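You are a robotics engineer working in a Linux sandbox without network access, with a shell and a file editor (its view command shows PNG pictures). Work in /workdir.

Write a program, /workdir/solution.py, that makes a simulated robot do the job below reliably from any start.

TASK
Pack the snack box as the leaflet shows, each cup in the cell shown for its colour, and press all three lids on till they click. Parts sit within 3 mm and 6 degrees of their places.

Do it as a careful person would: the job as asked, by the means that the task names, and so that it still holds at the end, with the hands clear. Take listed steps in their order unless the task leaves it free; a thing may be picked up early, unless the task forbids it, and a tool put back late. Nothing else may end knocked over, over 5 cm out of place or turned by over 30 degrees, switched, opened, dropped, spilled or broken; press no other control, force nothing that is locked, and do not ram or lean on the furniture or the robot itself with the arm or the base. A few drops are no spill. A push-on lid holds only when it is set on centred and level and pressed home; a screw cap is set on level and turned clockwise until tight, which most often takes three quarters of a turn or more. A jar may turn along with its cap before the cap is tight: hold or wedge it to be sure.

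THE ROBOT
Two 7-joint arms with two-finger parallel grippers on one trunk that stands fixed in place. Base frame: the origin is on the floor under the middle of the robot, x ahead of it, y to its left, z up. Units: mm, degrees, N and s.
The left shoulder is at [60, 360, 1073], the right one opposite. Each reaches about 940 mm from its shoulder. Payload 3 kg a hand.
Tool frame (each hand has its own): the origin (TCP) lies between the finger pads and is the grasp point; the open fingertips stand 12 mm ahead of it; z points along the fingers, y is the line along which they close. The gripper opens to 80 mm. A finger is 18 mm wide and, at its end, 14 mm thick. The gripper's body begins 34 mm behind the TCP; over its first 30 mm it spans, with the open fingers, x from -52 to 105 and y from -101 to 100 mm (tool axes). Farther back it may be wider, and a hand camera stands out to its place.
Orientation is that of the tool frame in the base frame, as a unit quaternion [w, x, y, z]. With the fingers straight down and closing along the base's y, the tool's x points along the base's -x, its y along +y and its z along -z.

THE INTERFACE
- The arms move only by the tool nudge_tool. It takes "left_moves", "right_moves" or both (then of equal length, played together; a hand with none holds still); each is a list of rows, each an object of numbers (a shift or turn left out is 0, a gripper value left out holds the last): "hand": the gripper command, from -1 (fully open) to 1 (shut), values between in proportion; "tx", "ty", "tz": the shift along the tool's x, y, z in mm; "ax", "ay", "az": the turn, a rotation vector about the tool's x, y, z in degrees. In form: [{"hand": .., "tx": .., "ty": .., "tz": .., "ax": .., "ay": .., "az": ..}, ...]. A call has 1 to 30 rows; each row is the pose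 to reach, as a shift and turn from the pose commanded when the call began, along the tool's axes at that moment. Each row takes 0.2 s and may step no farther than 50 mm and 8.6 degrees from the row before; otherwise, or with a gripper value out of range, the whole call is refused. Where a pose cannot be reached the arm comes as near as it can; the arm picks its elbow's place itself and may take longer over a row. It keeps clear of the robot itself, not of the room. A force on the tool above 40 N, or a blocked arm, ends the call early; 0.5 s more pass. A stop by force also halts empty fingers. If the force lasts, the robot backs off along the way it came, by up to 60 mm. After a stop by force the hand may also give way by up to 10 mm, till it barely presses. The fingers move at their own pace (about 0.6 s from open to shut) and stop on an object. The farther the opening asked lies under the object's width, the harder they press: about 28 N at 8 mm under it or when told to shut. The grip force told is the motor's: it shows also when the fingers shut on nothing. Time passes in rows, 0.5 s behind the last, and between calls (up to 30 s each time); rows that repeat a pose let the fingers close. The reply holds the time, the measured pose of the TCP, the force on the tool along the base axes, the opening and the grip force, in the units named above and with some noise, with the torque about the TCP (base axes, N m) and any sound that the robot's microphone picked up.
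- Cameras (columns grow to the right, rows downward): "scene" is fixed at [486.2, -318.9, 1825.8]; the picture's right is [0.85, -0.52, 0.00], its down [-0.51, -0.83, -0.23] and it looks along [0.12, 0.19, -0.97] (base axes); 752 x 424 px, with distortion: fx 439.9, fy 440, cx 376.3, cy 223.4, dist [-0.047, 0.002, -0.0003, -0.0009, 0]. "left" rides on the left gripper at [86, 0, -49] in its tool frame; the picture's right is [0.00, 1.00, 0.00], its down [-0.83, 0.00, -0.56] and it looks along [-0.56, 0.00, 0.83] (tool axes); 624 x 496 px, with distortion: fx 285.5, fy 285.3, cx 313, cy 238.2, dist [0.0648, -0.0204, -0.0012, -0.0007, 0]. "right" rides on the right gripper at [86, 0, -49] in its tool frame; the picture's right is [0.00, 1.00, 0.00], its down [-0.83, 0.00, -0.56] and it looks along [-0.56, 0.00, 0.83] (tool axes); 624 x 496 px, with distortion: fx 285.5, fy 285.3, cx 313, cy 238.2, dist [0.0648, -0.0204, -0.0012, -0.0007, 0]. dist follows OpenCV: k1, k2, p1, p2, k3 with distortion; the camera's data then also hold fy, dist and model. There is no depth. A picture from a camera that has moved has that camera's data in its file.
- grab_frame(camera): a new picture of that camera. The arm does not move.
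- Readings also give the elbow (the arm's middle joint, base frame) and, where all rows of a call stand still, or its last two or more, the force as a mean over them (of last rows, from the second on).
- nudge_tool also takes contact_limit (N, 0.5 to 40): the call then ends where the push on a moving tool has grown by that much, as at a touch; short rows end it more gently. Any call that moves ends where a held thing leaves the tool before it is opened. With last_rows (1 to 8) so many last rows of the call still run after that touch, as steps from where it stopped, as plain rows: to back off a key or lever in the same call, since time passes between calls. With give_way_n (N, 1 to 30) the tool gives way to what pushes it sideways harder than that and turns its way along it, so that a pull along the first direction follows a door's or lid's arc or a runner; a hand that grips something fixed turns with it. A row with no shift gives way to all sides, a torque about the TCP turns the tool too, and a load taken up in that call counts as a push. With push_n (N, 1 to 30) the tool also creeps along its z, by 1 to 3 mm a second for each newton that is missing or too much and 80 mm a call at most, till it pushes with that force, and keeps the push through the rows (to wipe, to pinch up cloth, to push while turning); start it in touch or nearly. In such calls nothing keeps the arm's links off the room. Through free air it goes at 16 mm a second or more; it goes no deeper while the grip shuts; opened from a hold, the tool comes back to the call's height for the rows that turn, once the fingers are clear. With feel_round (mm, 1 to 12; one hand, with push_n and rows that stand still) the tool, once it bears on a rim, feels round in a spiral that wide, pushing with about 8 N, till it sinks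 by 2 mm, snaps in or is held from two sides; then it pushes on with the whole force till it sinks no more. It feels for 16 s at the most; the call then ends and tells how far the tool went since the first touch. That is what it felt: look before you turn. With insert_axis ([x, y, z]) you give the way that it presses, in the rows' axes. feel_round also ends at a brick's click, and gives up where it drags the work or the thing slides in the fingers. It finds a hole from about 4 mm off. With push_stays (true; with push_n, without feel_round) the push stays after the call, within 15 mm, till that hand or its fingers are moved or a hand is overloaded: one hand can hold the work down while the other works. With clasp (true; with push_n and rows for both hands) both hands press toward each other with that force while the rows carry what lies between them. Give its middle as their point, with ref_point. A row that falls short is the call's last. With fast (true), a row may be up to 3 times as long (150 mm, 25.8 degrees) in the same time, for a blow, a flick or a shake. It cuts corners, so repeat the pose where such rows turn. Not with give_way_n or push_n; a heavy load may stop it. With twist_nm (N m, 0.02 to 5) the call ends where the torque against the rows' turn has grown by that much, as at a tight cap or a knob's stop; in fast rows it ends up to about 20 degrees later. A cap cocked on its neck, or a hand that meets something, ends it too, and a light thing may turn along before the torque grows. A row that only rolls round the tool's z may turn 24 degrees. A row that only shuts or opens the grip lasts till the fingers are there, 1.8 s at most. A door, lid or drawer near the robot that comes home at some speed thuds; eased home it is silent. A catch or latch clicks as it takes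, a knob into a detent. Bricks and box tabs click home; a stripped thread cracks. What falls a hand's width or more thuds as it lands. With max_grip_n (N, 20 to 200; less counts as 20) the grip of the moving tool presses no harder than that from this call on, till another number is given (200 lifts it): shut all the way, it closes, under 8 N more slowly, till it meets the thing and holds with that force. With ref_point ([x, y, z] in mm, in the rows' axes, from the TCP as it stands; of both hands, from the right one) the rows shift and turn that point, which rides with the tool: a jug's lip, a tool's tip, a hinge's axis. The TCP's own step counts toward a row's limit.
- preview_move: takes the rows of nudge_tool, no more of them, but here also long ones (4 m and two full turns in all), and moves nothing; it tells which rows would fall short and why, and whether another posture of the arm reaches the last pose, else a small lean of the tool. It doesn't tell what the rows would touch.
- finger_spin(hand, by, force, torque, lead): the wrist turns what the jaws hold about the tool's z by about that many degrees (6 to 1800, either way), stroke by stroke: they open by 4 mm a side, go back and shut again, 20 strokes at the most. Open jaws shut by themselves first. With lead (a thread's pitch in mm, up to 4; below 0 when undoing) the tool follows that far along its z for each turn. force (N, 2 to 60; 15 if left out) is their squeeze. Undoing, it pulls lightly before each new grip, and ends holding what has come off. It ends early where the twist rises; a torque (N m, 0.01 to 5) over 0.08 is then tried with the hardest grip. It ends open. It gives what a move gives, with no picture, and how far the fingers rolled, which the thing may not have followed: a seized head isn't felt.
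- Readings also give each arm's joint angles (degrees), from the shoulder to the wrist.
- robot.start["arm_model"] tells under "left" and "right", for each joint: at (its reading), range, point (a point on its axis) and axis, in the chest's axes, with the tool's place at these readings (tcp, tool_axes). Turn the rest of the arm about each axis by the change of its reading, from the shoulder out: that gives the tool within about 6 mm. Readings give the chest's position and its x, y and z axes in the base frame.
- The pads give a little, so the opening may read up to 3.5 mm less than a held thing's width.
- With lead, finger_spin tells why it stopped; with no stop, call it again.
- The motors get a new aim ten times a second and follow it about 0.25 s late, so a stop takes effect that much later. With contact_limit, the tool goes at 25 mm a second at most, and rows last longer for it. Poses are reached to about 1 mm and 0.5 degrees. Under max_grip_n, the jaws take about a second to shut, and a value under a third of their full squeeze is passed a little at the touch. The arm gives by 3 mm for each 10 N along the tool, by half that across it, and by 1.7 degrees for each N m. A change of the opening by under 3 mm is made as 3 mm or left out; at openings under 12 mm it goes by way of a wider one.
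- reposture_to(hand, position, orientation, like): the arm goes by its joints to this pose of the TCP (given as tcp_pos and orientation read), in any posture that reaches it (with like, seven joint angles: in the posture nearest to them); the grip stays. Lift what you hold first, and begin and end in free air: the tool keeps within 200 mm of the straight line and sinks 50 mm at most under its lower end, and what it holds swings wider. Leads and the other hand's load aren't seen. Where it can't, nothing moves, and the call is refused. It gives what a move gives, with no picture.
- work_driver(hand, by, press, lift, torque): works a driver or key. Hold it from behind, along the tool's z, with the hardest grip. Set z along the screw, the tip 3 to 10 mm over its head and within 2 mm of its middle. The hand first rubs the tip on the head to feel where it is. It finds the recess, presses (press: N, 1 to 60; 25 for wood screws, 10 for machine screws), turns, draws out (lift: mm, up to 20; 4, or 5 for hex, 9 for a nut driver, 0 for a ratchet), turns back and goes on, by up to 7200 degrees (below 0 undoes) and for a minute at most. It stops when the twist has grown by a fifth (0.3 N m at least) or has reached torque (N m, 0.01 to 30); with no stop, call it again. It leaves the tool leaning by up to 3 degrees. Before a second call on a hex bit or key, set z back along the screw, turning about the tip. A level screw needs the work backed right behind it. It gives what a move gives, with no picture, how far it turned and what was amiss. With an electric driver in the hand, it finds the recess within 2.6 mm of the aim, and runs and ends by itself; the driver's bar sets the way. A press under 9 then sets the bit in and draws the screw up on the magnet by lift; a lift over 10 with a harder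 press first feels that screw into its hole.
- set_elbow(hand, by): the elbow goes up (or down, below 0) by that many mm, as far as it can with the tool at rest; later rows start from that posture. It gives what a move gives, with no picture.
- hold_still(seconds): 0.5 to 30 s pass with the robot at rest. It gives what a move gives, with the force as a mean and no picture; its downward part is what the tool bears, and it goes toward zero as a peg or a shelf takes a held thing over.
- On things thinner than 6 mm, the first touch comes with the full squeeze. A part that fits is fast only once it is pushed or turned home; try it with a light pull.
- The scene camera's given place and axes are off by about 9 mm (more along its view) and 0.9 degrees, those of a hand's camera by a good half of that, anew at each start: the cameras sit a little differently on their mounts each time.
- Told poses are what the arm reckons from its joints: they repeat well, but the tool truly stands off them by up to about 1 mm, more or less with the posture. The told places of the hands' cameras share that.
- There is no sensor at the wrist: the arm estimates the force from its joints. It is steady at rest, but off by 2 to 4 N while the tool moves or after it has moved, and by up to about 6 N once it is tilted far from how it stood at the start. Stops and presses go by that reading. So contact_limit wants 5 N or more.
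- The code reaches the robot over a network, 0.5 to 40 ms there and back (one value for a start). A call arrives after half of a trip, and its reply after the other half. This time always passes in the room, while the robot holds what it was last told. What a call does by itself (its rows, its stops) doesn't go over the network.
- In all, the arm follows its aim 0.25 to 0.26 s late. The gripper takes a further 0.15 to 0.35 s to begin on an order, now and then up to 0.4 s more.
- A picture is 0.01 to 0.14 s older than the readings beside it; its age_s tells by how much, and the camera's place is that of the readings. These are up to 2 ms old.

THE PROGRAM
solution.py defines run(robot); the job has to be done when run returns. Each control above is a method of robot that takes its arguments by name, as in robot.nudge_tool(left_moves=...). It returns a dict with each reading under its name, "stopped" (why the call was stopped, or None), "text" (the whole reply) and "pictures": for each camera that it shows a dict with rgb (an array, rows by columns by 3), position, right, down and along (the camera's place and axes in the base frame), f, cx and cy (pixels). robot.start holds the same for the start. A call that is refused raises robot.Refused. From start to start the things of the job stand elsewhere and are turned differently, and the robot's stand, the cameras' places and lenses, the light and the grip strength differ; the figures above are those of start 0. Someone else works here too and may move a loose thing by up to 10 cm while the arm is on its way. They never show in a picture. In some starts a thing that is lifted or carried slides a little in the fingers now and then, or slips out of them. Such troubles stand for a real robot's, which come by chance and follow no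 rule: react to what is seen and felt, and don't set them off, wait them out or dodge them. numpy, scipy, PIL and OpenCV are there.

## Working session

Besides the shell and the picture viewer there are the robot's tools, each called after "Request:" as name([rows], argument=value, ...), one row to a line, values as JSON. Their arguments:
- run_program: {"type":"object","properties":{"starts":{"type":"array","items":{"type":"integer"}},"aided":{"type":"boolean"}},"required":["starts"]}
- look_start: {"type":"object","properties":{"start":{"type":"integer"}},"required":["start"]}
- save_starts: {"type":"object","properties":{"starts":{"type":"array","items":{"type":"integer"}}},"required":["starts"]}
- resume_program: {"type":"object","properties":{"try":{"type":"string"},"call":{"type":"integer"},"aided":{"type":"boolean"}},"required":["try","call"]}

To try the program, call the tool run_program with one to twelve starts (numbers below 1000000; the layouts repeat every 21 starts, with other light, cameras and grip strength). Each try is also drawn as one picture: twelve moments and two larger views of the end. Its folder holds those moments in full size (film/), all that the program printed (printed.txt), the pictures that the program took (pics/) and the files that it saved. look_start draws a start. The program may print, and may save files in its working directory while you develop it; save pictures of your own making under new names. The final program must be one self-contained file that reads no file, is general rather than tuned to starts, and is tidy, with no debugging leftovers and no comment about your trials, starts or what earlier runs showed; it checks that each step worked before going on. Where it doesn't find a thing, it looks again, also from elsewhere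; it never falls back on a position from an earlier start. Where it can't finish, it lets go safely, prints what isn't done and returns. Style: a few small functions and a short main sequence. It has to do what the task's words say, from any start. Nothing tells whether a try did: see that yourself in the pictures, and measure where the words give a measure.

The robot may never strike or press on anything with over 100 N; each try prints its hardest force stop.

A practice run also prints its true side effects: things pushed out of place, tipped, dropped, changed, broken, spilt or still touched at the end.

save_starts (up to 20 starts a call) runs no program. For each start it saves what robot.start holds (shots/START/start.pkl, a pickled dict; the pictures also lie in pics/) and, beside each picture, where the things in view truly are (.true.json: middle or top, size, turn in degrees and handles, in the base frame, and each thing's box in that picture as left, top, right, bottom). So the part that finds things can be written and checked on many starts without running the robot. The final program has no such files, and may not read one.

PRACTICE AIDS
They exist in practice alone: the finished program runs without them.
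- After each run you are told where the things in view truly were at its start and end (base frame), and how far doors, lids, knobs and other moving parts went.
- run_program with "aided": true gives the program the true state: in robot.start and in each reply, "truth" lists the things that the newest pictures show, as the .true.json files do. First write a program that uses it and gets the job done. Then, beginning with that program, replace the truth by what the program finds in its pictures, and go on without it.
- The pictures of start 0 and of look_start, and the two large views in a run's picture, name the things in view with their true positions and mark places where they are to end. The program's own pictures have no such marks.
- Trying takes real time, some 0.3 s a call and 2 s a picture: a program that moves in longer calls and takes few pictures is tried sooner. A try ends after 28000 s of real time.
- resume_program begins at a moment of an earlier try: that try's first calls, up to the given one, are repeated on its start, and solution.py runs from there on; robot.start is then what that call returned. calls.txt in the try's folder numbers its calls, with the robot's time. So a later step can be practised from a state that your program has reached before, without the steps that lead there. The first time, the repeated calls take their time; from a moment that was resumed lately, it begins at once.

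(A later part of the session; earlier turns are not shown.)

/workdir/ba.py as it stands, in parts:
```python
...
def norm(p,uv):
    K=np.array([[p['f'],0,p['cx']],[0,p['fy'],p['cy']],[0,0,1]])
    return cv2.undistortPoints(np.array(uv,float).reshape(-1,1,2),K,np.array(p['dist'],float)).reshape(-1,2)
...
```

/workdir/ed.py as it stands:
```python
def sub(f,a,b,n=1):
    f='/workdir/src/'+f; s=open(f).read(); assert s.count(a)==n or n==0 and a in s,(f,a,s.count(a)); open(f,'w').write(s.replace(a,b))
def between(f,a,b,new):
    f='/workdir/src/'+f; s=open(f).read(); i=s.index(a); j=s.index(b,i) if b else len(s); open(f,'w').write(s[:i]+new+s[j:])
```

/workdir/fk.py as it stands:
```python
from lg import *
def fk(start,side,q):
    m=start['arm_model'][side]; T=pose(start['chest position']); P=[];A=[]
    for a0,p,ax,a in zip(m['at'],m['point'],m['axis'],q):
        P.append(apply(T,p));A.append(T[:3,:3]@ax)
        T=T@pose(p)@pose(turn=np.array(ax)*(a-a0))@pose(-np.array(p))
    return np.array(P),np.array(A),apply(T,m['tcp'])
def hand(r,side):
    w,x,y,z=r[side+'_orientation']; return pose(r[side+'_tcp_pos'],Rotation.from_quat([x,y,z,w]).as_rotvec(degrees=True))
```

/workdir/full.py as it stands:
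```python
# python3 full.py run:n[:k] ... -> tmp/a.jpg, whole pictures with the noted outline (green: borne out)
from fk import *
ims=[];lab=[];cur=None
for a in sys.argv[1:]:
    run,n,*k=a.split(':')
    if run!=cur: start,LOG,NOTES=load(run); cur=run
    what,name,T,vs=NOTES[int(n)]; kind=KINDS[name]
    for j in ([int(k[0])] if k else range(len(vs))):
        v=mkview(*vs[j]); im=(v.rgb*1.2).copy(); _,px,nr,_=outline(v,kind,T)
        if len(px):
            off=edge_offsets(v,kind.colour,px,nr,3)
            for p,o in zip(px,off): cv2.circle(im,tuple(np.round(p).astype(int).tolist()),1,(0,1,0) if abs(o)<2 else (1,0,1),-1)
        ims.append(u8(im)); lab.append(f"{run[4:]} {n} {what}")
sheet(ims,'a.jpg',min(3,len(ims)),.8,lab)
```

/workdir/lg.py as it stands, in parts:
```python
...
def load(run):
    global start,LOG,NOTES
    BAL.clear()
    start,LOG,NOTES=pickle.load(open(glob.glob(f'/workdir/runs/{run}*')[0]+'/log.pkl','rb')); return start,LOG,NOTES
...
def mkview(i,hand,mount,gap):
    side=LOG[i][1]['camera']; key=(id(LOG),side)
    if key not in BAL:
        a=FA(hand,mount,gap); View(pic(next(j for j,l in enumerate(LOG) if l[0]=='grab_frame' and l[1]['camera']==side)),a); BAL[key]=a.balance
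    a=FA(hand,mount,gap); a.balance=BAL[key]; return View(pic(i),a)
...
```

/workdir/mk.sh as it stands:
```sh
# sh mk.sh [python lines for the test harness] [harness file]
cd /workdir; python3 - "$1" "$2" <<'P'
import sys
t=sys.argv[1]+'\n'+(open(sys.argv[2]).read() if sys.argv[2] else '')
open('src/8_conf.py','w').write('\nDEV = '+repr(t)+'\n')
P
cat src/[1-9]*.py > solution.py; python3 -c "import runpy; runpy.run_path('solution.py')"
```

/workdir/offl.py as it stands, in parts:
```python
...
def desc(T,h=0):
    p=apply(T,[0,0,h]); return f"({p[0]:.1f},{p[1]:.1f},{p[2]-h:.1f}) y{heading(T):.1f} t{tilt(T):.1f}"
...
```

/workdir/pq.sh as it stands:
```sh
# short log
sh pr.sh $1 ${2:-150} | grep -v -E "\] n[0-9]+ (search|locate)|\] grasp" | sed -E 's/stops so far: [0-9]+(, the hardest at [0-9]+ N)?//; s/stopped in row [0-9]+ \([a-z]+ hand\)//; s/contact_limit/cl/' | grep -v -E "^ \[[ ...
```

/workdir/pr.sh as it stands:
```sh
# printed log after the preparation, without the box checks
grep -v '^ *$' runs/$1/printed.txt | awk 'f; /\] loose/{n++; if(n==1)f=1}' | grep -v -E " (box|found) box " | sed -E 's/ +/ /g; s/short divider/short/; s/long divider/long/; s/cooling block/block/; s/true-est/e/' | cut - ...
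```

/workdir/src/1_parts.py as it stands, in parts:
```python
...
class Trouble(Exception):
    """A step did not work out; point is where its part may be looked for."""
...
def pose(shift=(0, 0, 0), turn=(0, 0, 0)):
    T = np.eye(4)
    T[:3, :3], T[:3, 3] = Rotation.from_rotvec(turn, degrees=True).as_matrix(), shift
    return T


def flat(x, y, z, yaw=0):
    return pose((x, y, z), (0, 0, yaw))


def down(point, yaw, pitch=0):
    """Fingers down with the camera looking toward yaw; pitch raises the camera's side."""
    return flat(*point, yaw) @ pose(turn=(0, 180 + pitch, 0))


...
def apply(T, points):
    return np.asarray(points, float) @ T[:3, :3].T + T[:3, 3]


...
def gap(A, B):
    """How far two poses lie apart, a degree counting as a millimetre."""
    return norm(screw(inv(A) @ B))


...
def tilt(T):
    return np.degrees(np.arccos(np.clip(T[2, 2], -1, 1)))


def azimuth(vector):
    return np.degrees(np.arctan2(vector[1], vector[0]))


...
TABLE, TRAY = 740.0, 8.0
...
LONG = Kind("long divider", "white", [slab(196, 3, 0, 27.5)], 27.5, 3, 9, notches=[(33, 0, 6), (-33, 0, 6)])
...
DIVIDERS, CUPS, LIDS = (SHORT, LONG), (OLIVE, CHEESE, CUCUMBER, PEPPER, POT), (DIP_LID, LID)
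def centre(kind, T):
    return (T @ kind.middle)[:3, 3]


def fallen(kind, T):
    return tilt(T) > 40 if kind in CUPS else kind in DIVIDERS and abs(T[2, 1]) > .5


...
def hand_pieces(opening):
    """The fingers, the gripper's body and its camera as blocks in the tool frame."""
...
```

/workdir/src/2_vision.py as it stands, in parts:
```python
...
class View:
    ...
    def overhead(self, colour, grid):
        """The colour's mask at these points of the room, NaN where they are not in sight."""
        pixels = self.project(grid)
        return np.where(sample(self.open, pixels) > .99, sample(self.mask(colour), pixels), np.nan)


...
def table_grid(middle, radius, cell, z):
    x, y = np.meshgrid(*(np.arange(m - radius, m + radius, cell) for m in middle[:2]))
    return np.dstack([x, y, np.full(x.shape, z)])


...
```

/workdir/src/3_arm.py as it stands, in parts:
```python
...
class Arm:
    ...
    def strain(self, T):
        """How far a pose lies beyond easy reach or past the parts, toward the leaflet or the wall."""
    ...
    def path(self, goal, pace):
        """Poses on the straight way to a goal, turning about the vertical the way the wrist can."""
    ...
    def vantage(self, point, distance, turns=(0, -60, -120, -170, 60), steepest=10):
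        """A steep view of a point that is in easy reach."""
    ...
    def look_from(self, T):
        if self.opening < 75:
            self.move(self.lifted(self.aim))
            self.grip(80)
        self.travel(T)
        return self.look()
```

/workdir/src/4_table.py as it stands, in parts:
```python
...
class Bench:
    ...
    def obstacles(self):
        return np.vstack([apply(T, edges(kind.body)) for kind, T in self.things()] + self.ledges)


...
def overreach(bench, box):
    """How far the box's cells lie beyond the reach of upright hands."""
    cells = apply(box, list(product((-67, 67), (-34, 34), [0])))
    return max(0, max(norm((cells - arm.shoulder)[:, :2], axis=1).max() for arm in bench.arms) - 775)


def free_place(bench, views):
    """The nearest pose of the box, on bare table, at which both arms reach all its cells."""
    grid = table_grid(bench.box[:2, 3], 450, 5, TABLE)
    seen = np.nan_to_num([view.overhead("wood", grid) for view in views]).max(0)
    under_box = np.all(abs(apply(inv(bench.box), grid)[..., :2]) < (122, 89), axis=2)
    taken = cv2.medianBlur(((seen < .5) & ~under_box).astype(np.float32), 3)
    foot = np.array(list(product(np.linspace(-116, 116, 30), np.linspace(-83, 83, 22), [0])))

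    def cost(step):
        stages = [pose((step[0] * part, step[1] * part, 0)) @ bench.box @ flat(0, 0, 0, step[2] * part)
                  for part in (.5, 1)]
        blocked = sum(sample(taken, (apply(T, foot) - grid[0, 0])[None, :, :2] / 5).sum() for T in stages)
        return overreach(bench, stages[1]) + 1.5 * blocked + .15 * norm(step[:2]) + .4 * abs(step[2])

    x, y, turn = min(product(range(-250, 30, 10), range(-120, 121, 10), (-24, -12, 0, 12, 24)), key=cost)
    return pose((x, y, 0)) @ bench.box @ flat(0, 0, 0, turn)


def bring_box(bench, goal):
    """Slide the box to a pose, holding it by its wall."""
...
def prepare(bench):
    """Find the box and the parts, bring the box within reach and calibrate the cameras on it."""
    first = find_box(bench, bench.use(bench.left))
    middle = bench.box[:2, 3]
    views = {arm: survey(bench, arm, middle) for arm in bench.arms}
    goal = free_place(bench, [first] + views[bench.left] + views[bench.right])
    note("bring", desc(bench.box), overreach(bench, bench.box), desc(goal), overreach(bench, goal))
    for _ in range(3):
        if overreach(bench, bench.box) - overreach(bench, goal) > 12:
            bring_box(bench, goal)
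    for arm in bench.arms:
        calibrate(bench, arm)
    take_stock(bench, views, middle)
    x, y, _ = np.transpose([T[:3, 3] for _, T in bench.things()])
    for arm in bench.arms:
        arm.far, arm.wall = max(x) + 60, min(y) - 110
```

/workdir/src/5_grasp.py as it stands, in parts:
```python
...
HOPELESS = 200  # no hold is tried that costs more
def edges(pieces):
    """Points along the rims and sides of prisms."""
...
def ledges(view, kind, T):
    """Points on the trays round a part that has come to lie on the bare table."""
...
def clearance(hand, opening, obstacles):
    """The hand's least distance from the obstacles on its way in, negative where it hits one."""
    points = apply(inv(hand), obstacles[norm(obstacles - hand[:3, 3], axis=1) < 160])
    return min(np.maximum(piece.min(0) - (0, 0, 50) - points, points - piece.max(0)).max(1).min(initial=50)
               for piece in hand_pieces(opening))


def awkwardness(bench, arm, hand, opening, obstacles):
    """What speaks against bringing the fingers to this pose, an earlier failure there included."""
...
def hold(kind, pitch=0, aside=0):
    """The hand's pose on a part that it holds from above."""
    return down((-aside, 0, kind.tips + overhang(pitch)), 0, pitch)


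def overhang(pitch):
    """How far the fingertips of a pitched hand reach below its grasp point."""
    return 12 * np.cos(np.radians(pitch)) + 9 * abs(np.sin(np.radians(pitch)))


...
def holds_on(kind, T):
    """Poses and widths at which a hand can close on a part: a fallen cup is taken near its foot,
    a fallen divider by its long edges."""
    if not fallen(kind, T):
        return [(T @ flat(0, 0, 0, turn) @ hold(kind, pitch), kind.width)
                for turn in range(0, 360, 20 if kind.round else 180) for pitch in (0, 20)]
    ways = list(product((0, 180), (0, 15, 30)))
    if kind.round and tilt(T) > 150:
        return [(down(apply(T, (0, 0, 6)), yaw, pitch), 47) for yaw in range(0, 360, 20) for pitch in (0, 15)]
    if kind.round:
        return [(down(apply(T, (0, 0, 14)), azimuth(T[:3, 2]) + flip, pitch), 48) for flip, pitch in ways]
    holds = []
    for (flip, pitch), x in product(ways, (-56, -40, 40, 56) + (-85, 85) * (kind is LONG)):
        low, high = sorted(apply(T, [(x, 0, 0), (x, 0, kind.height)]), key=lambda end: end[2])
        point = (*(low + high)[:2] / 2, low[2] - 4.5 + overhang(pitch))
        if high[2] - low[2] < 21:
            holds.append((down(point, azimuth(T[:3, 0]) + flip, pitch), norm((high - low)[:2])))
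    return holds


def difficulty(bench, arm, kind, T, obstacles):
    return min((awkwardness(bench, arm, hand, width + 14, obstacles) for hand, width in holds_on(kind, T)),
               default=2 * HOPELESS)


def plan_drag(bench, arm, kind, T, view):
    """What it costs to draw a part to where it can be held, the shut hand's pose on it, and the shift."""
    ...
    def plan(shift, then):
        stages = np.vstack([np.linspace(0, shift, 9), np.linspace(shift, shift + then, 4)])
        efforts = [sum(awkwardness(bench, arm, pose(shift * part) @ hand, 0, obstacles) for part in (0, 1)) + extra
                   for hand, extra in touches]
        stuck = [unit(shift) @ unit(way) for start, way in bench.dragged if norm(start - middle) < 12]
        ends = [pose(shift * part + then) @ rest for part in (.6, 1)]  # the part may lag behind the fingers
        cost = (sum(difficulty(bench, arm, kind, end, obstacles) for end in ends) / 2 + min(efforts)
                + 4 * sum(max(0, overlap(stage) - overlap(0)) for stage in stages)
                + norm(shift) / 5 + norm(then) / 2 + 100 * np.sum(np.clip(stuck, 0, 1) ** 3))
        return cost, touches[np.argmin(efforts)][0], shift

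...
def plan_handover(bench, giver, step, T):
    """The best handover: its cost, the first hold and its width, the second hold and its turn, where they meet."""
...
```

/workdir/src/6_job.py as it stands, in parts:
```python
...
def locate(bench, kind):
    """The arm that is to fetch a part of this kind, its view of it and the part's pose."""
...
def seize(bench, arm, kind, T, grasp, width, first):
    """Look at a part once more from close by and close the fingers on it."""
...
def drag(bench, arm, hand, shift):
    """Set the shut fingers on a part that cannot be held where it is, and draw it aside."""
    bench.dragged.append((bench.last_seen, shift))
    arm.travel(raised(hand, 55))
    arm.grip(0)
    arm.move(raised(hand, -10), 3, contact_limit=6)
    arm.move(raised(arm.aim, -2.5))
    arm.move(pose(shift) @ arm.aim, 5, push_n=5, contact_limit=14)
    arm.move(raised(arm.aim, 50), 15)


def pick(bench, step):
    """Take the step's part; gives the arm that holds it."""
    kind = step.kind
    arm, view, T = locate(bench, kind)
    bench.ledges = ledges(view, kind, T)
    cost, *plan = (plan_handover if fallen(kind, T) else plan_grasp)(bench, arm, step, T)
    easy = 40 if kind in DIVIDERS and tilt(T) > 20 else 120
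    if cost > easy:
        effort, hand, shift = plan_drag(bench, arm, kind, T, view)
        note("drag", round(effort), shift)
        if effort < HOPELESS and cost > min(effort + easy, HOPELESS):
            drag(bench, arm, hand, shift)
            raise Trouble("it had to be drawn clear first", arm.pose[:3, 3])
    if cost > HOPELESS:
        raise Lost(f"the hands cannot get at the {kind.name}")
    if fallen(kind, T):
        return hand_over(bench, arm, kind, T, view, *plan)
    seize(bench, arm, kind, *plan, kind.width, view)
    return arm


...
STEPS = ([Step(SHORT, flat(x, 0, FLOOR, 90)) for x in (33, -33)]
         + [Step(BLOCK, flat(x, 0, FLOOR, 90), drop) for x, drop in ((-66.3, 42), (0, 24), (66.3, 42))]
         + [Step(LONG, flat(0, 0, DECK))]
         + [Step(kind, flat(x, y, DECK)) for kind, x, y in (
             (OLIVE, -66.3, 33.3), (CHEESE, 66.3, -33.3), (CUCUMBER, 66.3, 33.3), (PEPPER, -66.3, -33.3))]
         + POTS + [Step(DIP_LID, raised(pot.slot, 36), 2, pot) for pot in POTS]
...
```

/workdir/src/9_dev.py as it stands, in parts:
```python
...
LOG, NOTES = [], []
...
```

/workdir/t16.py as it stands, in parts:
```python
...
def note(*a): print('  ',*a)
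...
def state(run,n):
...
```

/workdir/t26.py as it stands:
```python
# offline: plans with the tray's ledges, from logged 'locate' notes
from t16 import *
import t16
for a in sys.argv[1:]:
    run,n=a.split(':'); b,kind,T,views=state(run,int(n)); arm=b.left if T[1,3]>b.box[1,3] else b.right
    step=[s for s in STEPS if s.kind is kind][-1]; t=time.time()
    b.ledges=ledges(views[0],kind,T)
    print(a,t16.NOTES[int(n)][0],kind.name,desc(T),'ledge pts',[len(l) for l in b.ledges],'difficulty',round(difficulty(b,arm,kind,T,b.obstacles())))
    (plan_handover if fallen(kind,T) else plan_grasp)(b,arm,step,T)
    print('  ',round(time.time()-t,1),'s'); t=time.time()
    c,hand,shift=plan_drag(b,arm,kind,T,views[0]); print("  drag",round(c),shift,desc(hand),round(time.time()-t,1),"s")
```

```bash
cd /workdir && for s in 40 25 26 29; do echo "=== $s"; sh pq.sh 019_start$s 170 | sed -n '/TEST/,$p' | grep -v -E "after|block|short by|cpu" | tail -24 | cut -c1-150; done
```

```text
=== 40
short: the fingers did not get round it
[213] n39 stray short (655.8,-59.4,741.7) y-5.0 t0.0 sup [0.98, 0.96, 0.96] | e [ 0.2 -4.6 -1.7] y-5.0 t9
[215] drag 143 [-45. -77.9 0. ]
[217] n41 pick short (656.7,-59.2,740.3) y-5.1 t0.0 sup [0.79, 0.94] | e [-0.7 -4.8 -0.3] y-5.0 t9
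 [219] right t350.9 {'cl': 7} [665.4, -60.0, 809.1] F [0.7, 2.4, 2.8] open 18.9 0.0  TOUCH
short: the fingers did not get round it
[230] n43 stray short (656.0,-59.1,740.3) y-5.0 t0.0 sup [0.95, 0.98, 0.93] | e [-0. -4.9 -0.3] y-5.0 t9
[232] drag 135 [-45. -77.9 0. ]
[234] n45 pick short (656.6,-58.7,737.9) y-5.0 t0.2 sup [0.86, 0.82] | e [-0.5 -5.3 2.1] y-5.0 t9
 [236] right t381.2 {'cl': 7} [657.2, -58.9, 806.9] F [0.0, 1.0, 3.2] open 19.3 0.1  TOUCH
short: the fingers did not get round it
[247] n47 stray short (655.8,-58.5,740.0) y-5.0 t0.0 sup [0.96, 0.97, 0.93] | e [ 0.2 -5.5 0. ] y-5.0 t10
[249] drag 149 [-45. -77.9 0. ]
 [253] right t414.9 {'cl': 6} [623.9, -62.5, 799.3] F [0.1, 3.7, 1.5] open 0.0 20.5  TOUCH
 [255] right t419.2 {'push_n': 5, 'cl': 14} [597.2, -94.2, 774.6] F [1.1, 4.2, 1.1] open 0.0 21.3  TOUCH
short: it had to be drawn clear first
[267] n50 stray short (657.4,-43.1,741.5) y-5.9 t17.2 sup [0.87, 0.88, 0.99] | e [ -0.7 -12.9 -0.4] y-6.0 t13
[269] drag 151 [-48.5 35.3 0. ]
[272] n52 pick short (658.1,-42.7,741.0) y-5.7 t17.2 sup [0.56, 0.77] | e [ -1.4 -13.3 0.1] y-6.0 t13
 [274] right t454.0 {'cl': 7} [656.3, -61.8, 803.6] F [-0.2, 1.3, 0.7] open 18.9 0.1  TOUCH
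short: the fingers did not get round it
[285] n54 stray short (656.5,-56.4,738.5) y-5.8 t0.0 sup [0.95, 0.94, 0.97] | e [-0.5 -6.6 1.5] y-6.0 t14
[287] drag 205 [-129.4 12.9 0. ]
TEST gave up: short the hands cannot get at the short divider
=== 25
short: it had to be drawn clear first
[145] n21 stray short (523.5,-64.4,740.4) y-143.3 t90.0 sup [0.99, 0.99, 0.99] | e [-0.8 0.5 0.6] y-3.0 t90
[147] handover 37.7 [31, 34, 37] [-56. -10. 24.] [ 0. 0. 42.] [0. 0. 0.] [560. 76. 930.]
[150] n23 pick short (523.8,-64.0,741.7) y-0.6 t90.0 sup [0.98, 0.97] | e [-1.1 -0. -0.7] y-3.0 t90
 [153] right t284.1 {'cl': 7} [468.2, -36.3, 755.7] F [0.7, -1.7, -0.6] open 62.1 0.1  TOUCH
[158] n24 lifted short (523.7,-64.3,850.3) y-158.9 t90.7 sup [0.78] off [ 0.9 3.4 -0.2 -0.6 -0.1 -0.3] | e [0.1 0.3 0. ] y-3.0 t90
[164] n25 pick short (558.5,81.0,926.3) y-133.5 t46.7 sup [0.9, 0.91] | e [-1.2 -1.8 0.3] y26.0 t47
short: TEST drop at row 18/2+28
[187] n27 stray short (635.5,110.2,767.8) y15.6 t80.4 sup [0.98, 0.96, 0.97] | e [-0.1 -1.2 -0.8] y133.0 t82
[191] handover 133.4 [119, 127, 134] [41. 3. 25.] [-35. 0. 42.] [0. 0. 0.] [560. 77. 930.]
[191] drag 723 [-34.2 7.3 0. ]
[193] n31 pick short (635.7,110.9,768.1) y16.4 t81.0 sup [0.93, 0.94] | e [-0.3 -2. -0.8] y133.0 t82
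 [195] left t366.2 {'cl': 7} [642.4, 68.3, 804.0] F [-0.8, 1.2, 0.7] open 61.8 0.1  TOUCH
short: the fingers did not get round it
[209] n33 stray short (635.4,110.3,767.2) y15.8 t80.6 sup [0.94, 0.97, 0.97] | e [ 0. -1.4 -0.1] y133.0 t82
[211] handover 184.6 [170, 179, 181] [41. 3. 25.] [-35. 0. 42.] [0. 0. 0.] [560. 77. 930.]
[211] drag 718 [-34.2 7.3 0. ]
[213] n35 pick short (635.7,110.8,767.8) y16.5 t81.0 sup [0.94, 0.94] | e [-0.3 -1.8 -0.6] y133.0 t82
 [215] left t411.3 {'cl': 7} [643.4, 67.6, 803.9] F [0.8, 1.0, -0.8] open 61.8 0.0  TOUCH
short: the fingers did not get round it
[226] n37 stray short (634.8,110.9,767.3) y15.8 t80.9 sup [0.94, 0.93, 0.92] | e [-0.4 -1. -0.1] y132.0 t82
[228] handover 216.0 [194, 207, 207] [42. 5. 25.] [-18. 0. 42.] [0. 0. 0.] [560. 77. 930.]
[228] drag 204 [32. 14.2 0. ]
TEST gave up: short the hands cannot get at the short divider
=== 26
[99] n14 stray short (651.8,-161.0,748.0) y0.7 t0.0 sup [0.94, 1.0, 0.96] | e [ 1.2 -1. -0. ] y1.0 t0
[103] n16 pick short (652.6,-160.5,747.0) y0.7 t0.0 sup [0.95, 1.0] | e [ 0.4 -1.5 1. ] y1.0 t0
short: it is no longer where it was
[132] n22 stray short (653.0,-200.9,747.1) y0.5 t0.0 sup [0.99, 0.98, 0.84] | e [ 1. -1.1 0.9] y0.0 t0
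[136] n24 pick short (653.5,-200.6,747.0) y0.4 t0.0 sup [0.95, 1.0] | e [ 0.5 -1.4 1. ] y0.0 t0
short: TEST drop at row 3/5+15
[151] n26 stray short (654.1,-203.0,759.3) y-179.0 t90.0 sup [0.99, 0.99, 0.99] | e [ 1.1 -1. -0.3] y0.0 t90
[153] handover 9.6 [3, 3, 4] [-56. -7. 24.] [-18. 0. 42.] [0. 0. 0.] [560. 3. 930.]
[156] n28 pick short (654.2,-202.8,759.3) y109.5 t90.0 sup [0.99, 0.97] | e [ 0.9 -1.2 -0.3] y0.0 t90
 [159] right t272.7 {'cl': 7} [597.9, -177.6, 777.0] F [0.0, 0.2, 0.3] open 61.5 0.0  TOUCH
short: the fingers did not get round it
[170] n30 stray short (654.3,-202.9,758.8) y-157.4 t90.0 sup [1.0, 1.0, 0.99] | e [ 0.9 -1.1 0.2] y0.0 t90
[172] handover 11.9 [5, 5, 5] [56. -9. 24.] [-18. 0. 42.] [0. 0. 0.] [560. 3. 930.]
[175] n32 pick short (654.3,-202.7,759.3) y-108.7 t90.0 sup [0.98, 0.46] | e [ 0.9 -1.3 -0.3] y0.0 t90
[182] n33 lifted short (653.4,-202.5,870.3) y-141.3 t90.2 sup [1.0] off [-0.3 -1.4 0.7 -0.2 0.3 -0.2] | e [ 0.8 -1.5 -0.2] y0.0 t90
[187] n34 pick short (562.4,2.2,932.4) y-27.0 t49.9 sup [1.0, 1.0] | e [-1. -1.4 -1.8] y-41.0 t50
 [204] left t353.8 {'cl': 7} [628.2, 18.4, 788.0] F [-1.2, -0.6, 1.5] open 2.2 43.4  TOUCH
[287] n56 pick long (692.8,-120.6,748.2) y0.3 t0.0 sup [1.0, 0.94] | e [ 0.2 -1.4 0.1] y0.0 t0
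long: TEST drop at row 5/4+7
[310] n59 stray long (676.8,-80.0,735.8) y-2.1 t55.9 sup [0.69, 0.88, 0.81, 0.77] | e [1. 0.3 2.5] y2.0 t76
[312] handover 301.9 [288, 289, 328] [-85. -0. 14.] [ 0. 0. 21.] [0. 0. 0.] [560. 0. 930.]
[312] drag 438 [35. 0. 0.]
TEST gave up: long the hands cannot get at the long divider
Stopped, as the hands cannot get at the long. Not done: long divider
=== 29
short: TEST drop at row 13/4+18
[153] n27 stray short (660.4,-131.5,740.4) y-12.4 t90.0 sup [0.99, 0.99, 0.99] | e [ 0.1 -0.5 0.6] y1.0 t90
[155] handover 323.8 [288, 288, 288] [-40. -7. 24.] [-35. 0. 42.] [0. 0. 0.] [560. 6. 930.]
[155] drag 232 [-34.2 -7.3 0. ]
TEST gave up: short the hands cannot get at the short divider
```

```bash
cd /workdir && for s in 31 34; do echo "=== $s"; sh pq.sh 019_start$s 170 | sed -n '/TEST/,$p' | grep -v -E "after|block|short by|cpu" | tail -22 | cut -c1-150; done; python3 full.py 019_start40:39:1 019_start25:27:1 019_start26:59:1 019_start29:27:1 019_start31:$(grep -E "stray" runs/019_start31/printed.txt | tail -1 | sed -E 's/.* n([0-9]+) .*/\1/'):1 019_start34:$(grep -E "stray" runs/019_start34/printed.txt | tail -1 | sed -E 's/.* n([0-9]+) .*/\1/'):1
```

```text
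=== 31
[211] n37 stray short (556.9,-165.9,759.9) y-163.8 t90.0 sup [0.99, 0.99, 1.0] | e [ 0.1 0.9 -0.9] y2.0 t90
[213] handover 5.2 [1, 1, 1] [56. 10. 24.] [ 0. 0. 42.] [0. 0. 0.] [560. 33. 930.]
[216] n39 pick short (557.6,-165.8,760.3) y104.0 t90.0 sup [0.98, 0.97] | e [-0.5 0.8 -1.3] y2.0 t90
 [221] right t390.5 {} [614.4, -187.9, 880.0] F [0.2, 0.0, -0.8] open 38.9 0.1 : the held thing left the tool
short: it slipped out of the right hand
[232] n41 stray short (575.9,-160.0,759.8) y-136.9 t90.0 sup [0.99, 1.0, 0.99] | e [ 0.3 -0.1 -0.8] y4.0 t90
[234] handover 11.2 [3, 3, 3] [56. 9. 24.] [-18. 0. 42.] [0. 0. 0.] [560. 33. 930.]
[237] n43 pick short (576.1,-160.1,760.8) y-27.2 t90.0 sup [0.99, 0.98] | e [ 0. 0.1 -1.8] y4.0 t90
[244] n44 lifted short (575.5,-160.1,870.7) y-104.1 t90.1 sup [0.95] off [ 0.2 -0.5 -0.1 0.1 -0.3 -0.3] | e [-0.2 0. -0.6] y4.0 t90
[252] n45 pick short (558.4,35.3,927.7) y-177.9 t47.0 sup [0.88, 0.95] | e [-0.2 -1.3 0.9] y161.0 t47
 [260] left t466.1 {} [616.6, 61.9, 893.0] F [2.2, 0.2, -0.9] open 16.6 0.0 heard: thud
short: TEST drop at row 17/2+30
[275] n47 stray short (656.9,102.0,769.2) y-110.0 t84.4 sup [0.99, 0.98, 0.99] | e [ 0.5 -0.2 -0.6] y144.0 t85
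[279] handover 196.3 [57, 120, 180] [-59. 7. 25.] [-35. 0. 42.] [0. 0. 0.] [560. 34. 930.]
[279] drag 798 [-17.5 30.3 0. ]
[281] n51 pick short (656.6,102.0,769.0) y-110.7 t84.7 sup [0.98, 0.9] | e [ 0.7 -0.1 -0.2] y144.0 t85
 [284] left t515.6 {'cl': 7} [604.9, 110.1, 808.4] F [0.9, -0.4, 0.9] open 62.2 0.1  TOUCH
short: the fingers did not get round it
[299] n53 stray short (653.0,100.4,763.2) y-72.5 t71.5 sup [0.92, 0.99, 0.99] | e [ 0.6 -0.2 -0.8] y146.0 t72
[301] handover 230.9 [117, 131, 132] [-56. -0. 24.] [-35. 0. 42.] [0. 0. 0.] [560. 34. 930.]
[301] drag 696 [ 10.8 -33.3 0. ]
TEST gave up: short the hands cannot get at the short divider
=== 34
[335] n56 stray short (669.1,-297.2,748.7) y-8.7 t68.7 sup [0.92, 0.78, 0.65] | e [-0.4 0.1 0.6] y-9.0 t68
[337] handover 225.3 [67, 82, 92] [56. 1. 24.] [-35. 0. 42.] [0. 0. 0.] [560. -0. 930.]
[337] drag 8 [-17.5 -30.3 0. ]
 [340] right t660.1 {'cl': 6} [646.9, -270.2, 776.8] F [0.8, -0.2, -0.5] open 0.0 31.7  TOUCH
short: it had to be drawn clear first
[354] n59 stray short (669.9,-296.4,748.6) y-7.2 t68.0 sup [0.93, 0.69, 0.6] | e [-0.6 -0.7 1.4] y-7.0 t67
[356] handover 230.9 [86, 96, 106] [-56. 1. 23.] [-35. 0. 42.] [0. 0. 0.] [560. -0. 930.]
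[356] drag 8 [-28.3 -20.6 0. ]
 [359] right t699.5 {'cl': 6} [648.0, -271.3, 773.3] F [1.0, 0.2, 1.4] open 0.0 30.3  TOUCH
short: it had to be drawn clear first
[373] n62 stray short (670.7,-299.1,753.1) y-33.7 t80.6 sup [0.86, 0.63, 0.63] | e [-0.6 -0.6 2. ] y-3.0 t80
[375] handover 93.1 [75, 78, 104] [41. -5. 25.] [-35. 0. 42.] [0. 0. 0.] [560. -0. 930.]
[375] drag 118 [ 23.4 -26. 0. ]
[378] n64 pick short (670.4,-298.7,754.5) y-28.6 t80.5 sup [0.87, 0.94] | e [-0.4 -1. 0.5] y-3.0 t80
 [381] right t744.2 {'cl': 7} [713.3, -276.8, 773.9] F [1.5, -2.5, 0.1] open 61.0 0.1  TOUCH
short: the fingers did not get round it
[392] n66 stray short (669.8,-298.1,748.9) y-4.4 t69.0 sup [0.94, 0.81, 0.63] | e [ 0.5 -0.2 0.5] y-4.0 t68
[394] handover 255.5 [108, 109, 116] [-56. 1. 24.] [-35. 0. 42.] [0. 0. 0.] [560. -0. 930.]
[394] drag 8 [-28.3 -20.6 0. ]
 [397] right t776.9 {'cl': 6} [649.3, -272.9, 774.3] F [1.3, 0.3, 0.7] open 0.0 31.5  TOUCH
short: it had to be drawn clear first
TEST gave up: short the short divider could not be packed
```

View /workdir/tmp/a.jpg

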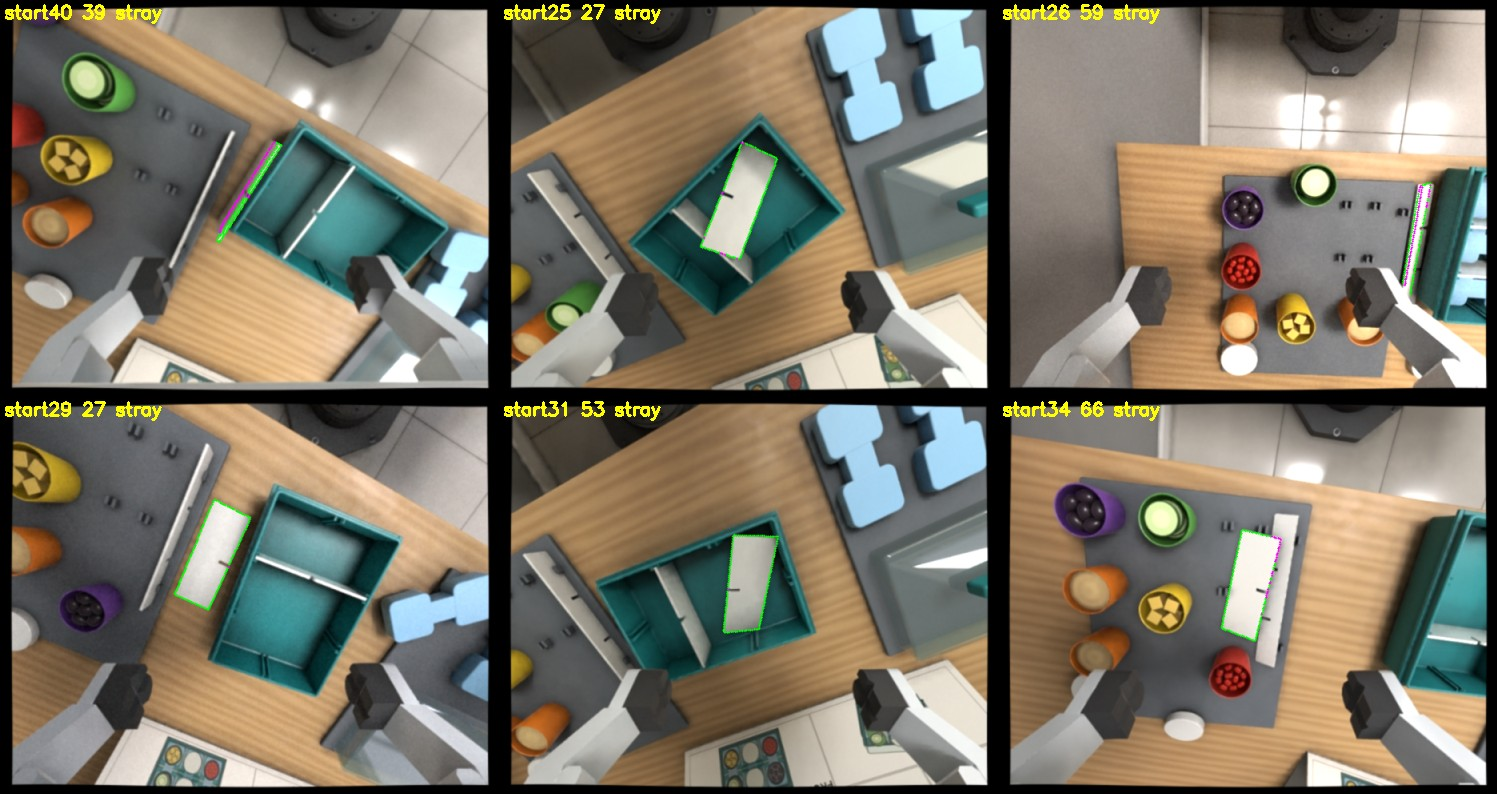

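```bash
cd /workdir && cat > tmp/x.py <<'E'
import sys; sys.path.insert(0,'/workdir')
from t16 import *
import t16, offl
for run,n in (('019_start25',30),('019_start31',50),('019_start31',56),('019_start34',57),('019_start34',67),('019_start29',28),('019_start26',60)):
    b,kind,T,views=state(run,n); arm=b.left if T[1,3]>b.box[1,3] else b.right
    if run[-2:] in('25','31'): b.packed=[[s for s in STEPS[:2]][0]]
    b.ledges=ledges(views[0],kind,T); obstacles=b.obstacles()
    print(run,n,t16.NOTES[n][0],desc(T),centre(kind,T))
    for x in range(-56,57,14):
        low, high = sorted(apply(T, [(x, 0, 0), (x, 0, kind.height)]), key=lambda end: end[2])
        r=[]
        for flip,pitch in product((0,180),(0,15,30)):
            point = (*(low + high)[:2] / 2, low[2] - 4.5 + overhang(pitch))
            r.append(round(awkwardness(b,arm,down(point, azimuth(T[:3, 0]) + flip, pitch),norm((high-low)[:2])+14,obstacles)))
        print('  ',x,r)
E
python3 tmp/x.py
```

```text
019_start25 30 locate (635.4,110.4,768.0) y16.0 t80.6 [617.1  95.4 771.9]
   -56 [193, 239, 391, 230, 363, 563]
   -42 [213, 205, 308, 247, 313, 492]
   -28 [226, 239, 232, 259, 351, 401]
   -14 [202, 156, 149, 232, 376, 388]
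   0 [98, 33, 67, 127, 301, 321]
   14 [9, 0, 9, 36, 203, 208]
   28 [10, 35, 77, 35, 165, 146]
   42 [162, 165, 163, 185, 308, 310]
   56 [172, 197, 167, 194, 267, 235]
019_start31 50 locate (656.8,102.1,769.2) y-110.3 t84.5 [643.5  82.3 771.5]
   -56 [192, 192, 180, 193, 343, 428]
   -42 [192, 192, 202, 193, 329, 456]
   -28 [101, 94, 97, 103, 227, 367]
   -14 [69, 59, 14, 70, 217, 387]
   0 [69, 9, 38, 71, 190, 395]
   14 [3, 4, 119, 5, 101, 378]
   28 [0, 43, 210, 2, 114, 454]
   42 [45, 150, 315, 46, 195, 535]
   56 [213, 251, 592, 214, 295, 590]Traceback (most recent call last):
  File "/workdir/tmp/x.py", line 5, in <module>
    b,kind,T,views=state(run,n); arm=b.left if T[1,3]>b.box[1,3] else b.right
                   ~~~~~^^^^^^^
  File "/workdir/t16.py", line 8, in state
    start,LOG,NOTES=load(run); what,name,T,vs=NOTES[n]; kind=KINDS[name]; views=[mkview(*v) for v in vs]
                                              ~~~~~^^^
IndexError: list index out of range
```

```bash
cd /workdir && cat > tmp/e.py <<'E'
from ed import *
sub('5_grasp.py','(-56, -40, 40, 56) + (-85, 85) * (kind is LONG)','(-56, -40, -28, -14, 14, 28, 40, 56) + (-85, 85) * (kind is LONG)')
E
PYTHONPATH=. python3 tmp/e.py; cat > tmp/x.py <<'E'
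import sys; sys.path.insert(0,'/workdir')
from t16 import *
import t16, offl
for run,n in (('019_start25',30),('019_start31',50),('019_start34',57),('019_start34',67)):
    b,kind,T,views=state(run,n); arm=b.left if T[1,3]>b.box[1,3] else b.right
    if run[-2:] in('25','31'): b.packed=[[s for s in STEPS[:2]][0]]
    b.ledges=ledges(views[0],kind,T); obstacles=b.obstacles()
    print(run,n,t16.NOTES[n][0],desc(T),centre(kind,T))
    plan_handover(b,arm,STEPS[1],T)
    for hand,width in holds_on(kind,T):
        a=awkwardness(b,arm,hand,width+14,obstacles)
        if a<45:
            side=inv(T)@hand; fingers = apply(side, edges(hand_pieces(width + 16)))
            best=max((round(clearance(flat(0,0,0,t)@hold(kind,p,s),19,fingers)),p,s) for t in (0,180) for p in (0,10,20) for s in (0,18,-18,35,-35,45,-45))
            print('   ',round(a),side[:3,3],side[:3,2],best)
E
python3 tmp/x.py
```

```text
019_start25 30 locate (635.4,110.4,768.0) y16.0 t80.6 [617.1  95.4 771.9]
   handover 24.3 [0, 9, 9] [16.  6. 25.] [-35.   0.  42.] [0. 0. 0.] [560.  77. 930.]
    9 [15.3  3.3 24.6] [-0.4 -0.9 -0.2] (1, 0, 45)
    10 [29.3  3.3 24.6] [-0.4 -0.9 -0.2] (5, 0, 45)
    0 [15.9  5.1 24.9] [-0.6 -0.8 -0.1] (7, 0, 45)
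    35 [29.9  5.1 24.9] [-0.6 -0.8 -0.1] (9, 0, 45)
    9 [16.3  6.  25.1] [-0.8 -0.6 -0.1] (9, 0, 45)
    36 [15.3  3.3 24.6] [-0.4 -0.9 -0.2] (1, 0, 45)
    35 [29.3  3.3 24.6] [-0.4 -0.9 -0.2] (5, 0, 45)
019_start31 50 locate (656.8,102.1,769.2) y-110.3 t84.5 [643.5  82.3 771.5]
   handover 110.0 [0, 2, 3] [-31.   7.  25.] [-35.   0.  42.] [0. 0. 0.] [560.  34. 930.]
    3 [12.1  4.8 24.5] [ 0.4 -0.9 -0.1] (-9, 20, -45)
    0 [26.1  4.8 24.5] [ 0.4 -0.9 -0.1] (-8, 20, -45)
    13 [38.1  4.8 24.5] [ 0.4 -0.9 -0.1] (-4, 10, -45)
    4 [11.4  6.6 24.7] [ 0.1 -1.  -0.1] (-3, 20, -45)
    43 [25.4  6.6 24.7] [ 0.1 -1.  -0.1] (0, 20, -35)
    14 [-17.    7.5  24.8] [-0.1 -1.  -0.1] (0, 20, -45)
    5 [12.1  4.8 24.5] [ 0.4 -0.9 -0.1] (-9, 20, -45)
    2 [26.1  4.8 24.5] [ 0.4 -0.9 -0.1] (-8, 20, -45)
    14 [38.1  4.8 24.5] [ 0.4 -0.9 -0.1] (-4, 10, -45)
019_start34 57 locate (643.3,-292.9,748.9) y-8.5 t68.9 [ 646.7 -270.8  757.5]
   handover 102.0 [64, 64, 64] [-56.   1.  24.] [-35.   0.  42.] [0. 0. 0.] [560.  -0. 930.]
019_start34 67 locate (647.2,-296.1,749.1) y-4.3 t69.2 [ 648.9 -273.7  757.7]
   handover 95.2 [20, 57, 57] [-56.   1.  24.] [-35.   0.  42.] [0. 0. 0.] [560.  -0. 930.]
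    20 [-14.   -0.8  24.3] [-0.3  0.9 -0.3] (-18, 20, -45)
```

```bash
cd /workdir && cat > tmp/e.py <<'E'
from ed import *
sub('4_table.py','''def free_place(bench, views):
    """The nearest pose of the box, on bare table, at which both arms reach all its cells."""
''','''def crowding(box, points):
    """How much room is missing for a hand between the box and these points."""
    return max(0, 70 - (abs(apply(inv(box), points)[:, :2]) - (107, 74)).max(1).min())


def free_place(bench, views, part=((0, 0, 0),)):
    """The nearest pose of the box, on bare table and away from that part, at which both arms reach all its cells."""
''')
sub('4_table.py','''        return overreach(bench, stages[1]) + 1.5 * blocked + .15 * norm(step[:2]) + .4 * abs(step[2])

    x, y, turn = min(product(range(-250, 30, 10),''','''        return (overreach(bench, stages[1]) + crowding(stages[1], part) + 1.5 * blocked
                + .15 * norm(step[:2]) + .4 * abs(step[2]))

    x, y, turn = min(product(range(-250, 60, 10),''')
sub('4_table.py','''stages = [pose((step[0] * part, step[1] * part, 0)) @ bench.box @ flat(0, 0, 0, step[2] * part)
                  for part in (.5, 1)]''','''stages = [pose((step[0] * share, step[1] * share, 0)) @ bench.box @ flat(0, 0, 0, step[2] * share)
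                  for share in (.5, 1)]''')
sub('4_table.py','max(x) + 60, min(y) - 110','max(*x, x[0] + 110) + 60, min(y) - 110')
sub('5_grasp.py','''def difficulty(bench, arm, kind, T, obstacles):
    return min((awkwardness(bench, arm, hand, width + 14, obstacles) for hand, width in holds_on(kind, T)),
               default=2 * HOPELESS)
''','''def easiest_hold(bench, arm, kind, T, obstacles):
    """Its cost, the hand's pose and the width."""
    return min(((awkwardness(bench, arm, hand, width + 14, obstacles), hand, width) for hand, width in holds_on(kind, T)),
               key=lambda choice: choice[0], default=[2 * HOPELESS])
''')
sub('5_grasp.py','sum(difficulty(bench, arm, kind, end, obstacles) for end in ends) / 2','sum(easiest_hold(bench, arm, kind, end, obstacles)[0] for end in ends) / 2')
sub('5_grasp.py','(-56, -40, -28, -14, 14, 28, 40, 56) + (-85, 85) * (kind is LONG)','(-56, -40, 40, 56) + ((-85, 85) if kind is LONG else (-20, 20))')
sub('6_job.py','push_n=5, contact_limit=14','push_n=5, contact_limit=22')
between('6_job.py','def pick(bench, step):','    if cost > HOPELESS:','''def lay_aside(bench, arm, kind, T, first, hand, width):
    """Lift a part out of a tight spot and lay it on bare table."""
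    grid = table_grid(bench.box[:2, 3], 400, 10, TABLE)
    bare = np.nan_to_num(arm.look_from(arm.vantage(bench.box[:3, 3], 400)).overhead("wood", grid)) > .5
    room = 10 * cv2.distanceTransform(bare.astype(np.uint8), cv2.DIST_L2, 3).clip(0, 9)
    foot = (*centre(kind, T)[:2], apply(T, np.vstack(kind.body))[:, 2].min())
    spots = [(pose(spot - foot) @ hand, free) for spot, free in zip(grid[bare], room[bare]) if free > room.max() - 25]
    seize(bench, arm, kind, T, inv(T) @ hand, width, first)
    arm.load.source = min(spots, key=lambda spot: 2 * arm.strain(spot[0]) + gap(spot[0], hand) / 30 - spot[1])[0]


def make_room(bench, arm, points):
    """Slide the box away from a part that is beside it, as long as no cups keep the fingers off its wall."""
    if any(step.kind.round for step in bench.packed) or not 30 < crowding(bench.box, points) < 90:
        return False
    goal = free_place(bench, [arm.look_from(arm.vantage(bench.box[:3, 3], 400))], points)
    if crowding(goal, points) > crowding(bench.box, points) - 15:
        return False
    bring_box(bench, goal)
    return True


def work_free(bench, arm, kind, T, view, cost, easy):
    """Do what helps with a part that is hard to take where it is; it has to be looked for anew after that."""
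    effort, *grasp = easiest_hold(bench, arm, kind, T, bench.obstacles())
    if fallen(kind, T) and effort < min(30, cost - 50):
        lay_aside(bench, arm, kind, T, view, *grasp)
        raise Trouble("it had to be laid aside first")
    effort, *way = plan_drag(bench, arm, kind, T, view)
    note("drag", round(effort), way[1])
    if effort > 60 and cost > 80 and make_room(bench, arm, apply(T, edges(kind.body))):
        raise Trouble("the box had to be moved away from it")
    if effort < HOPELESS and cost > min(effort + easy, HOPELESS):
        drag(bench, arm, *way)
        raise Trouble("it had to be drawn clear first", arm.pose[:3, 3])


def pick(bench, step):
    """Take the step's part; gives the arm that holds it."""
    kind = step.kind
    arm, view, T = locate(bench, kind)
    bench.ledges = ledges(view, kind, T)
    cost, *plan = (plan_handover if fallen(kind, T) else plan_grasp)(bench, arm, step, T)
    easy = 40 if kind in DIVIDERS and tilt(T) > 20 else 120
    if cost > easy:
        work_free(bench, arm, kind, T, view, cost, easy)
''')
E
PYTHONPATH=. python3 tmp/e.py; sh mk.sh; cat > t27.py <<'E'
# offline: what work_free would do, from logged 'locate' notes
from t16 import *
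import t16, offl
for a in sys.argv[1:]:
    run,n=a.split(':'); b,kind,T,views=state(run,int(n)); arm=b.left if T[1,3]>b.box[1,3] else b.right
    step=[s for s in STEPS if s.kind is kind][-1]; t=time.time()
    b.ledges=ledges(views[0],kind,T); pts=apply(T,edges(kind.body))
    print(a,t16.NOTES[int(n)][0],kind.name,desc(T),'hold',round(easiest_hold(b,arm,kind,T,b.obstacles())[0]),'crowd',round(crowding(b.box,pts)))
    (plan_handover if fallen(kind,T) else plan_grasp)(b,arm,step,T)
    vs=[mkview(*v) for x in t16.NOTES[:int(n)] if x[0] in('search','calib') for v in x[3]][-3:]
    g=free_place(b,vs,pts); print('   box',desc(b.box),'->',desc(g),'crowd',round(crowding(g,pts)),round(time.time()-t,1),'s')
E
python3 t27.py 019_start25:30 019_start31:50 019_start34:57 019_start34:67 019_start29:28 019_start26:60 019_start40:40 018_start40:54
```

```text
019_start25:30 locate short divider (635.4,110.4,768.0) y16.0 t80.6 hold 2 crowd 144
   handover 21.0 [2, 5, 17] [22.  5. 25.] [-35.   0.  42.] [0. 0. 0.] [560.  77. 930.]
   box (640.0,77.1,740.0) y-71.7 t0.0 -> (550.0,47.1,740.0) y-71.7 t0.0 crowd 110 3.3 s
019_start31:50 locate short divider (656.8,102.1,769.2) y-110.3 t84.5 hold 0 crowd 144
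   handover 80.3 [0, 2, 9] [-23.   7.  25.] [35.  0. 44.] [0. 0. 0.] [560.  34. 930.]
   box (642.0,33.8,740.0) y-95.6 t0.0 -> (532.0,13.8,740.0) y-83.6 t0.0 crowd 86 3.1 s
019_start34:57 locate short divider (643.3,-292.9,748.9) y-8.5 t68.9 hold 64 crowd 0
   handover 102.0 [64, 64, 64] [-56.   1.  24.] [-35.   0.  42.] [0. 0. 0.] [560.  -0. 930.]
   box (659.5,-0.1,740.0) y0.0 t0.0 -> (659.5,-0.1,740.0) y0.0 t0.0 crowd 0 1.9 s
019_start34:67 locate short divider (647.2,-296.1,749.1) y-4.3 t69.2 hold 24 crowd 0
   handover 95.2 [24, 56, 57] [-56.   1.  24.] [-35.   0.  42.] [0. 0. 0.] [560.  -0. 930.]
   box (659.5,-0.1,740.0) y0.0 t0.0 -> (659.5,-0.1,740.0) y0.0 t0.0 crowd 0 1.8 s
019_start29:28 locate short divider (660.2,-131.5,740.7) y-28.1 t90.0 hold 288 crowd 60
   handover 294.6 [288, 288, 288] [-56.  -7.  24.] [-18.   0.  42.] [0. 0. 0.] [560.   6. 930.]
   box (654.1,5.9,740.0) y-174.0 t0.0 -> (624.1,45.9,740.0) y-174.0 t0.0 crowd 17 3.9 s
019_start26:60 locate long divider (677.5,-80.0,735.7) y-2.6 t55.4 hold 288 crowd 71
   handover 301.9 [288, 289, 328] [-85.  -0.  14.] [ 0.  0. 21.] [0. 0. 0.] [560.   0. 930.]
   box (660.2,0.3,740.0) y-1.4 t0.0 -> (660.2,0.3,740.0) y-1.4 t0.0 crowd 71 1.6 s
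019_start40:40 locate short divider (655.9,-60.2,741.7) y-5.2 t0.0 hold 10 crowd 72
   grasp 0 0 9
   box (643.0,49.5,740.0) y-96.6 t0.0 -> (643.0,49.5,740.0) y-96.6 t0.0 crowd 72 0.8 s
018_start40:54 locate long divider (696.0,-86.7,749.4) y-176.7 t105.7 hold 156 crowd 73
   handover 161.2 [156, 156, 181] [85. -4. 13.] [ 0.  0. 21.] [0. 0. 0.] [560.  51. 930.]
   box (644.1,51.3,740.0) y-96.5 t0.0 -> (634.1,51.3,740.0) y-96.5 t0.0 crowd 73 3.5 s
```

```bash
cd /workdir && sed -i 's/difficulty(b,arm,kind,T,b.obstacles())/easiest_hold(b,arm,kind,T,b.obstacles())[0]/' t26.py t16.py && sh mk.sh "DROPS=(0,1,5); P=.7; KEEP=(0,1,2,3,4,5)" drop.txt
```

```text
(no output)
```

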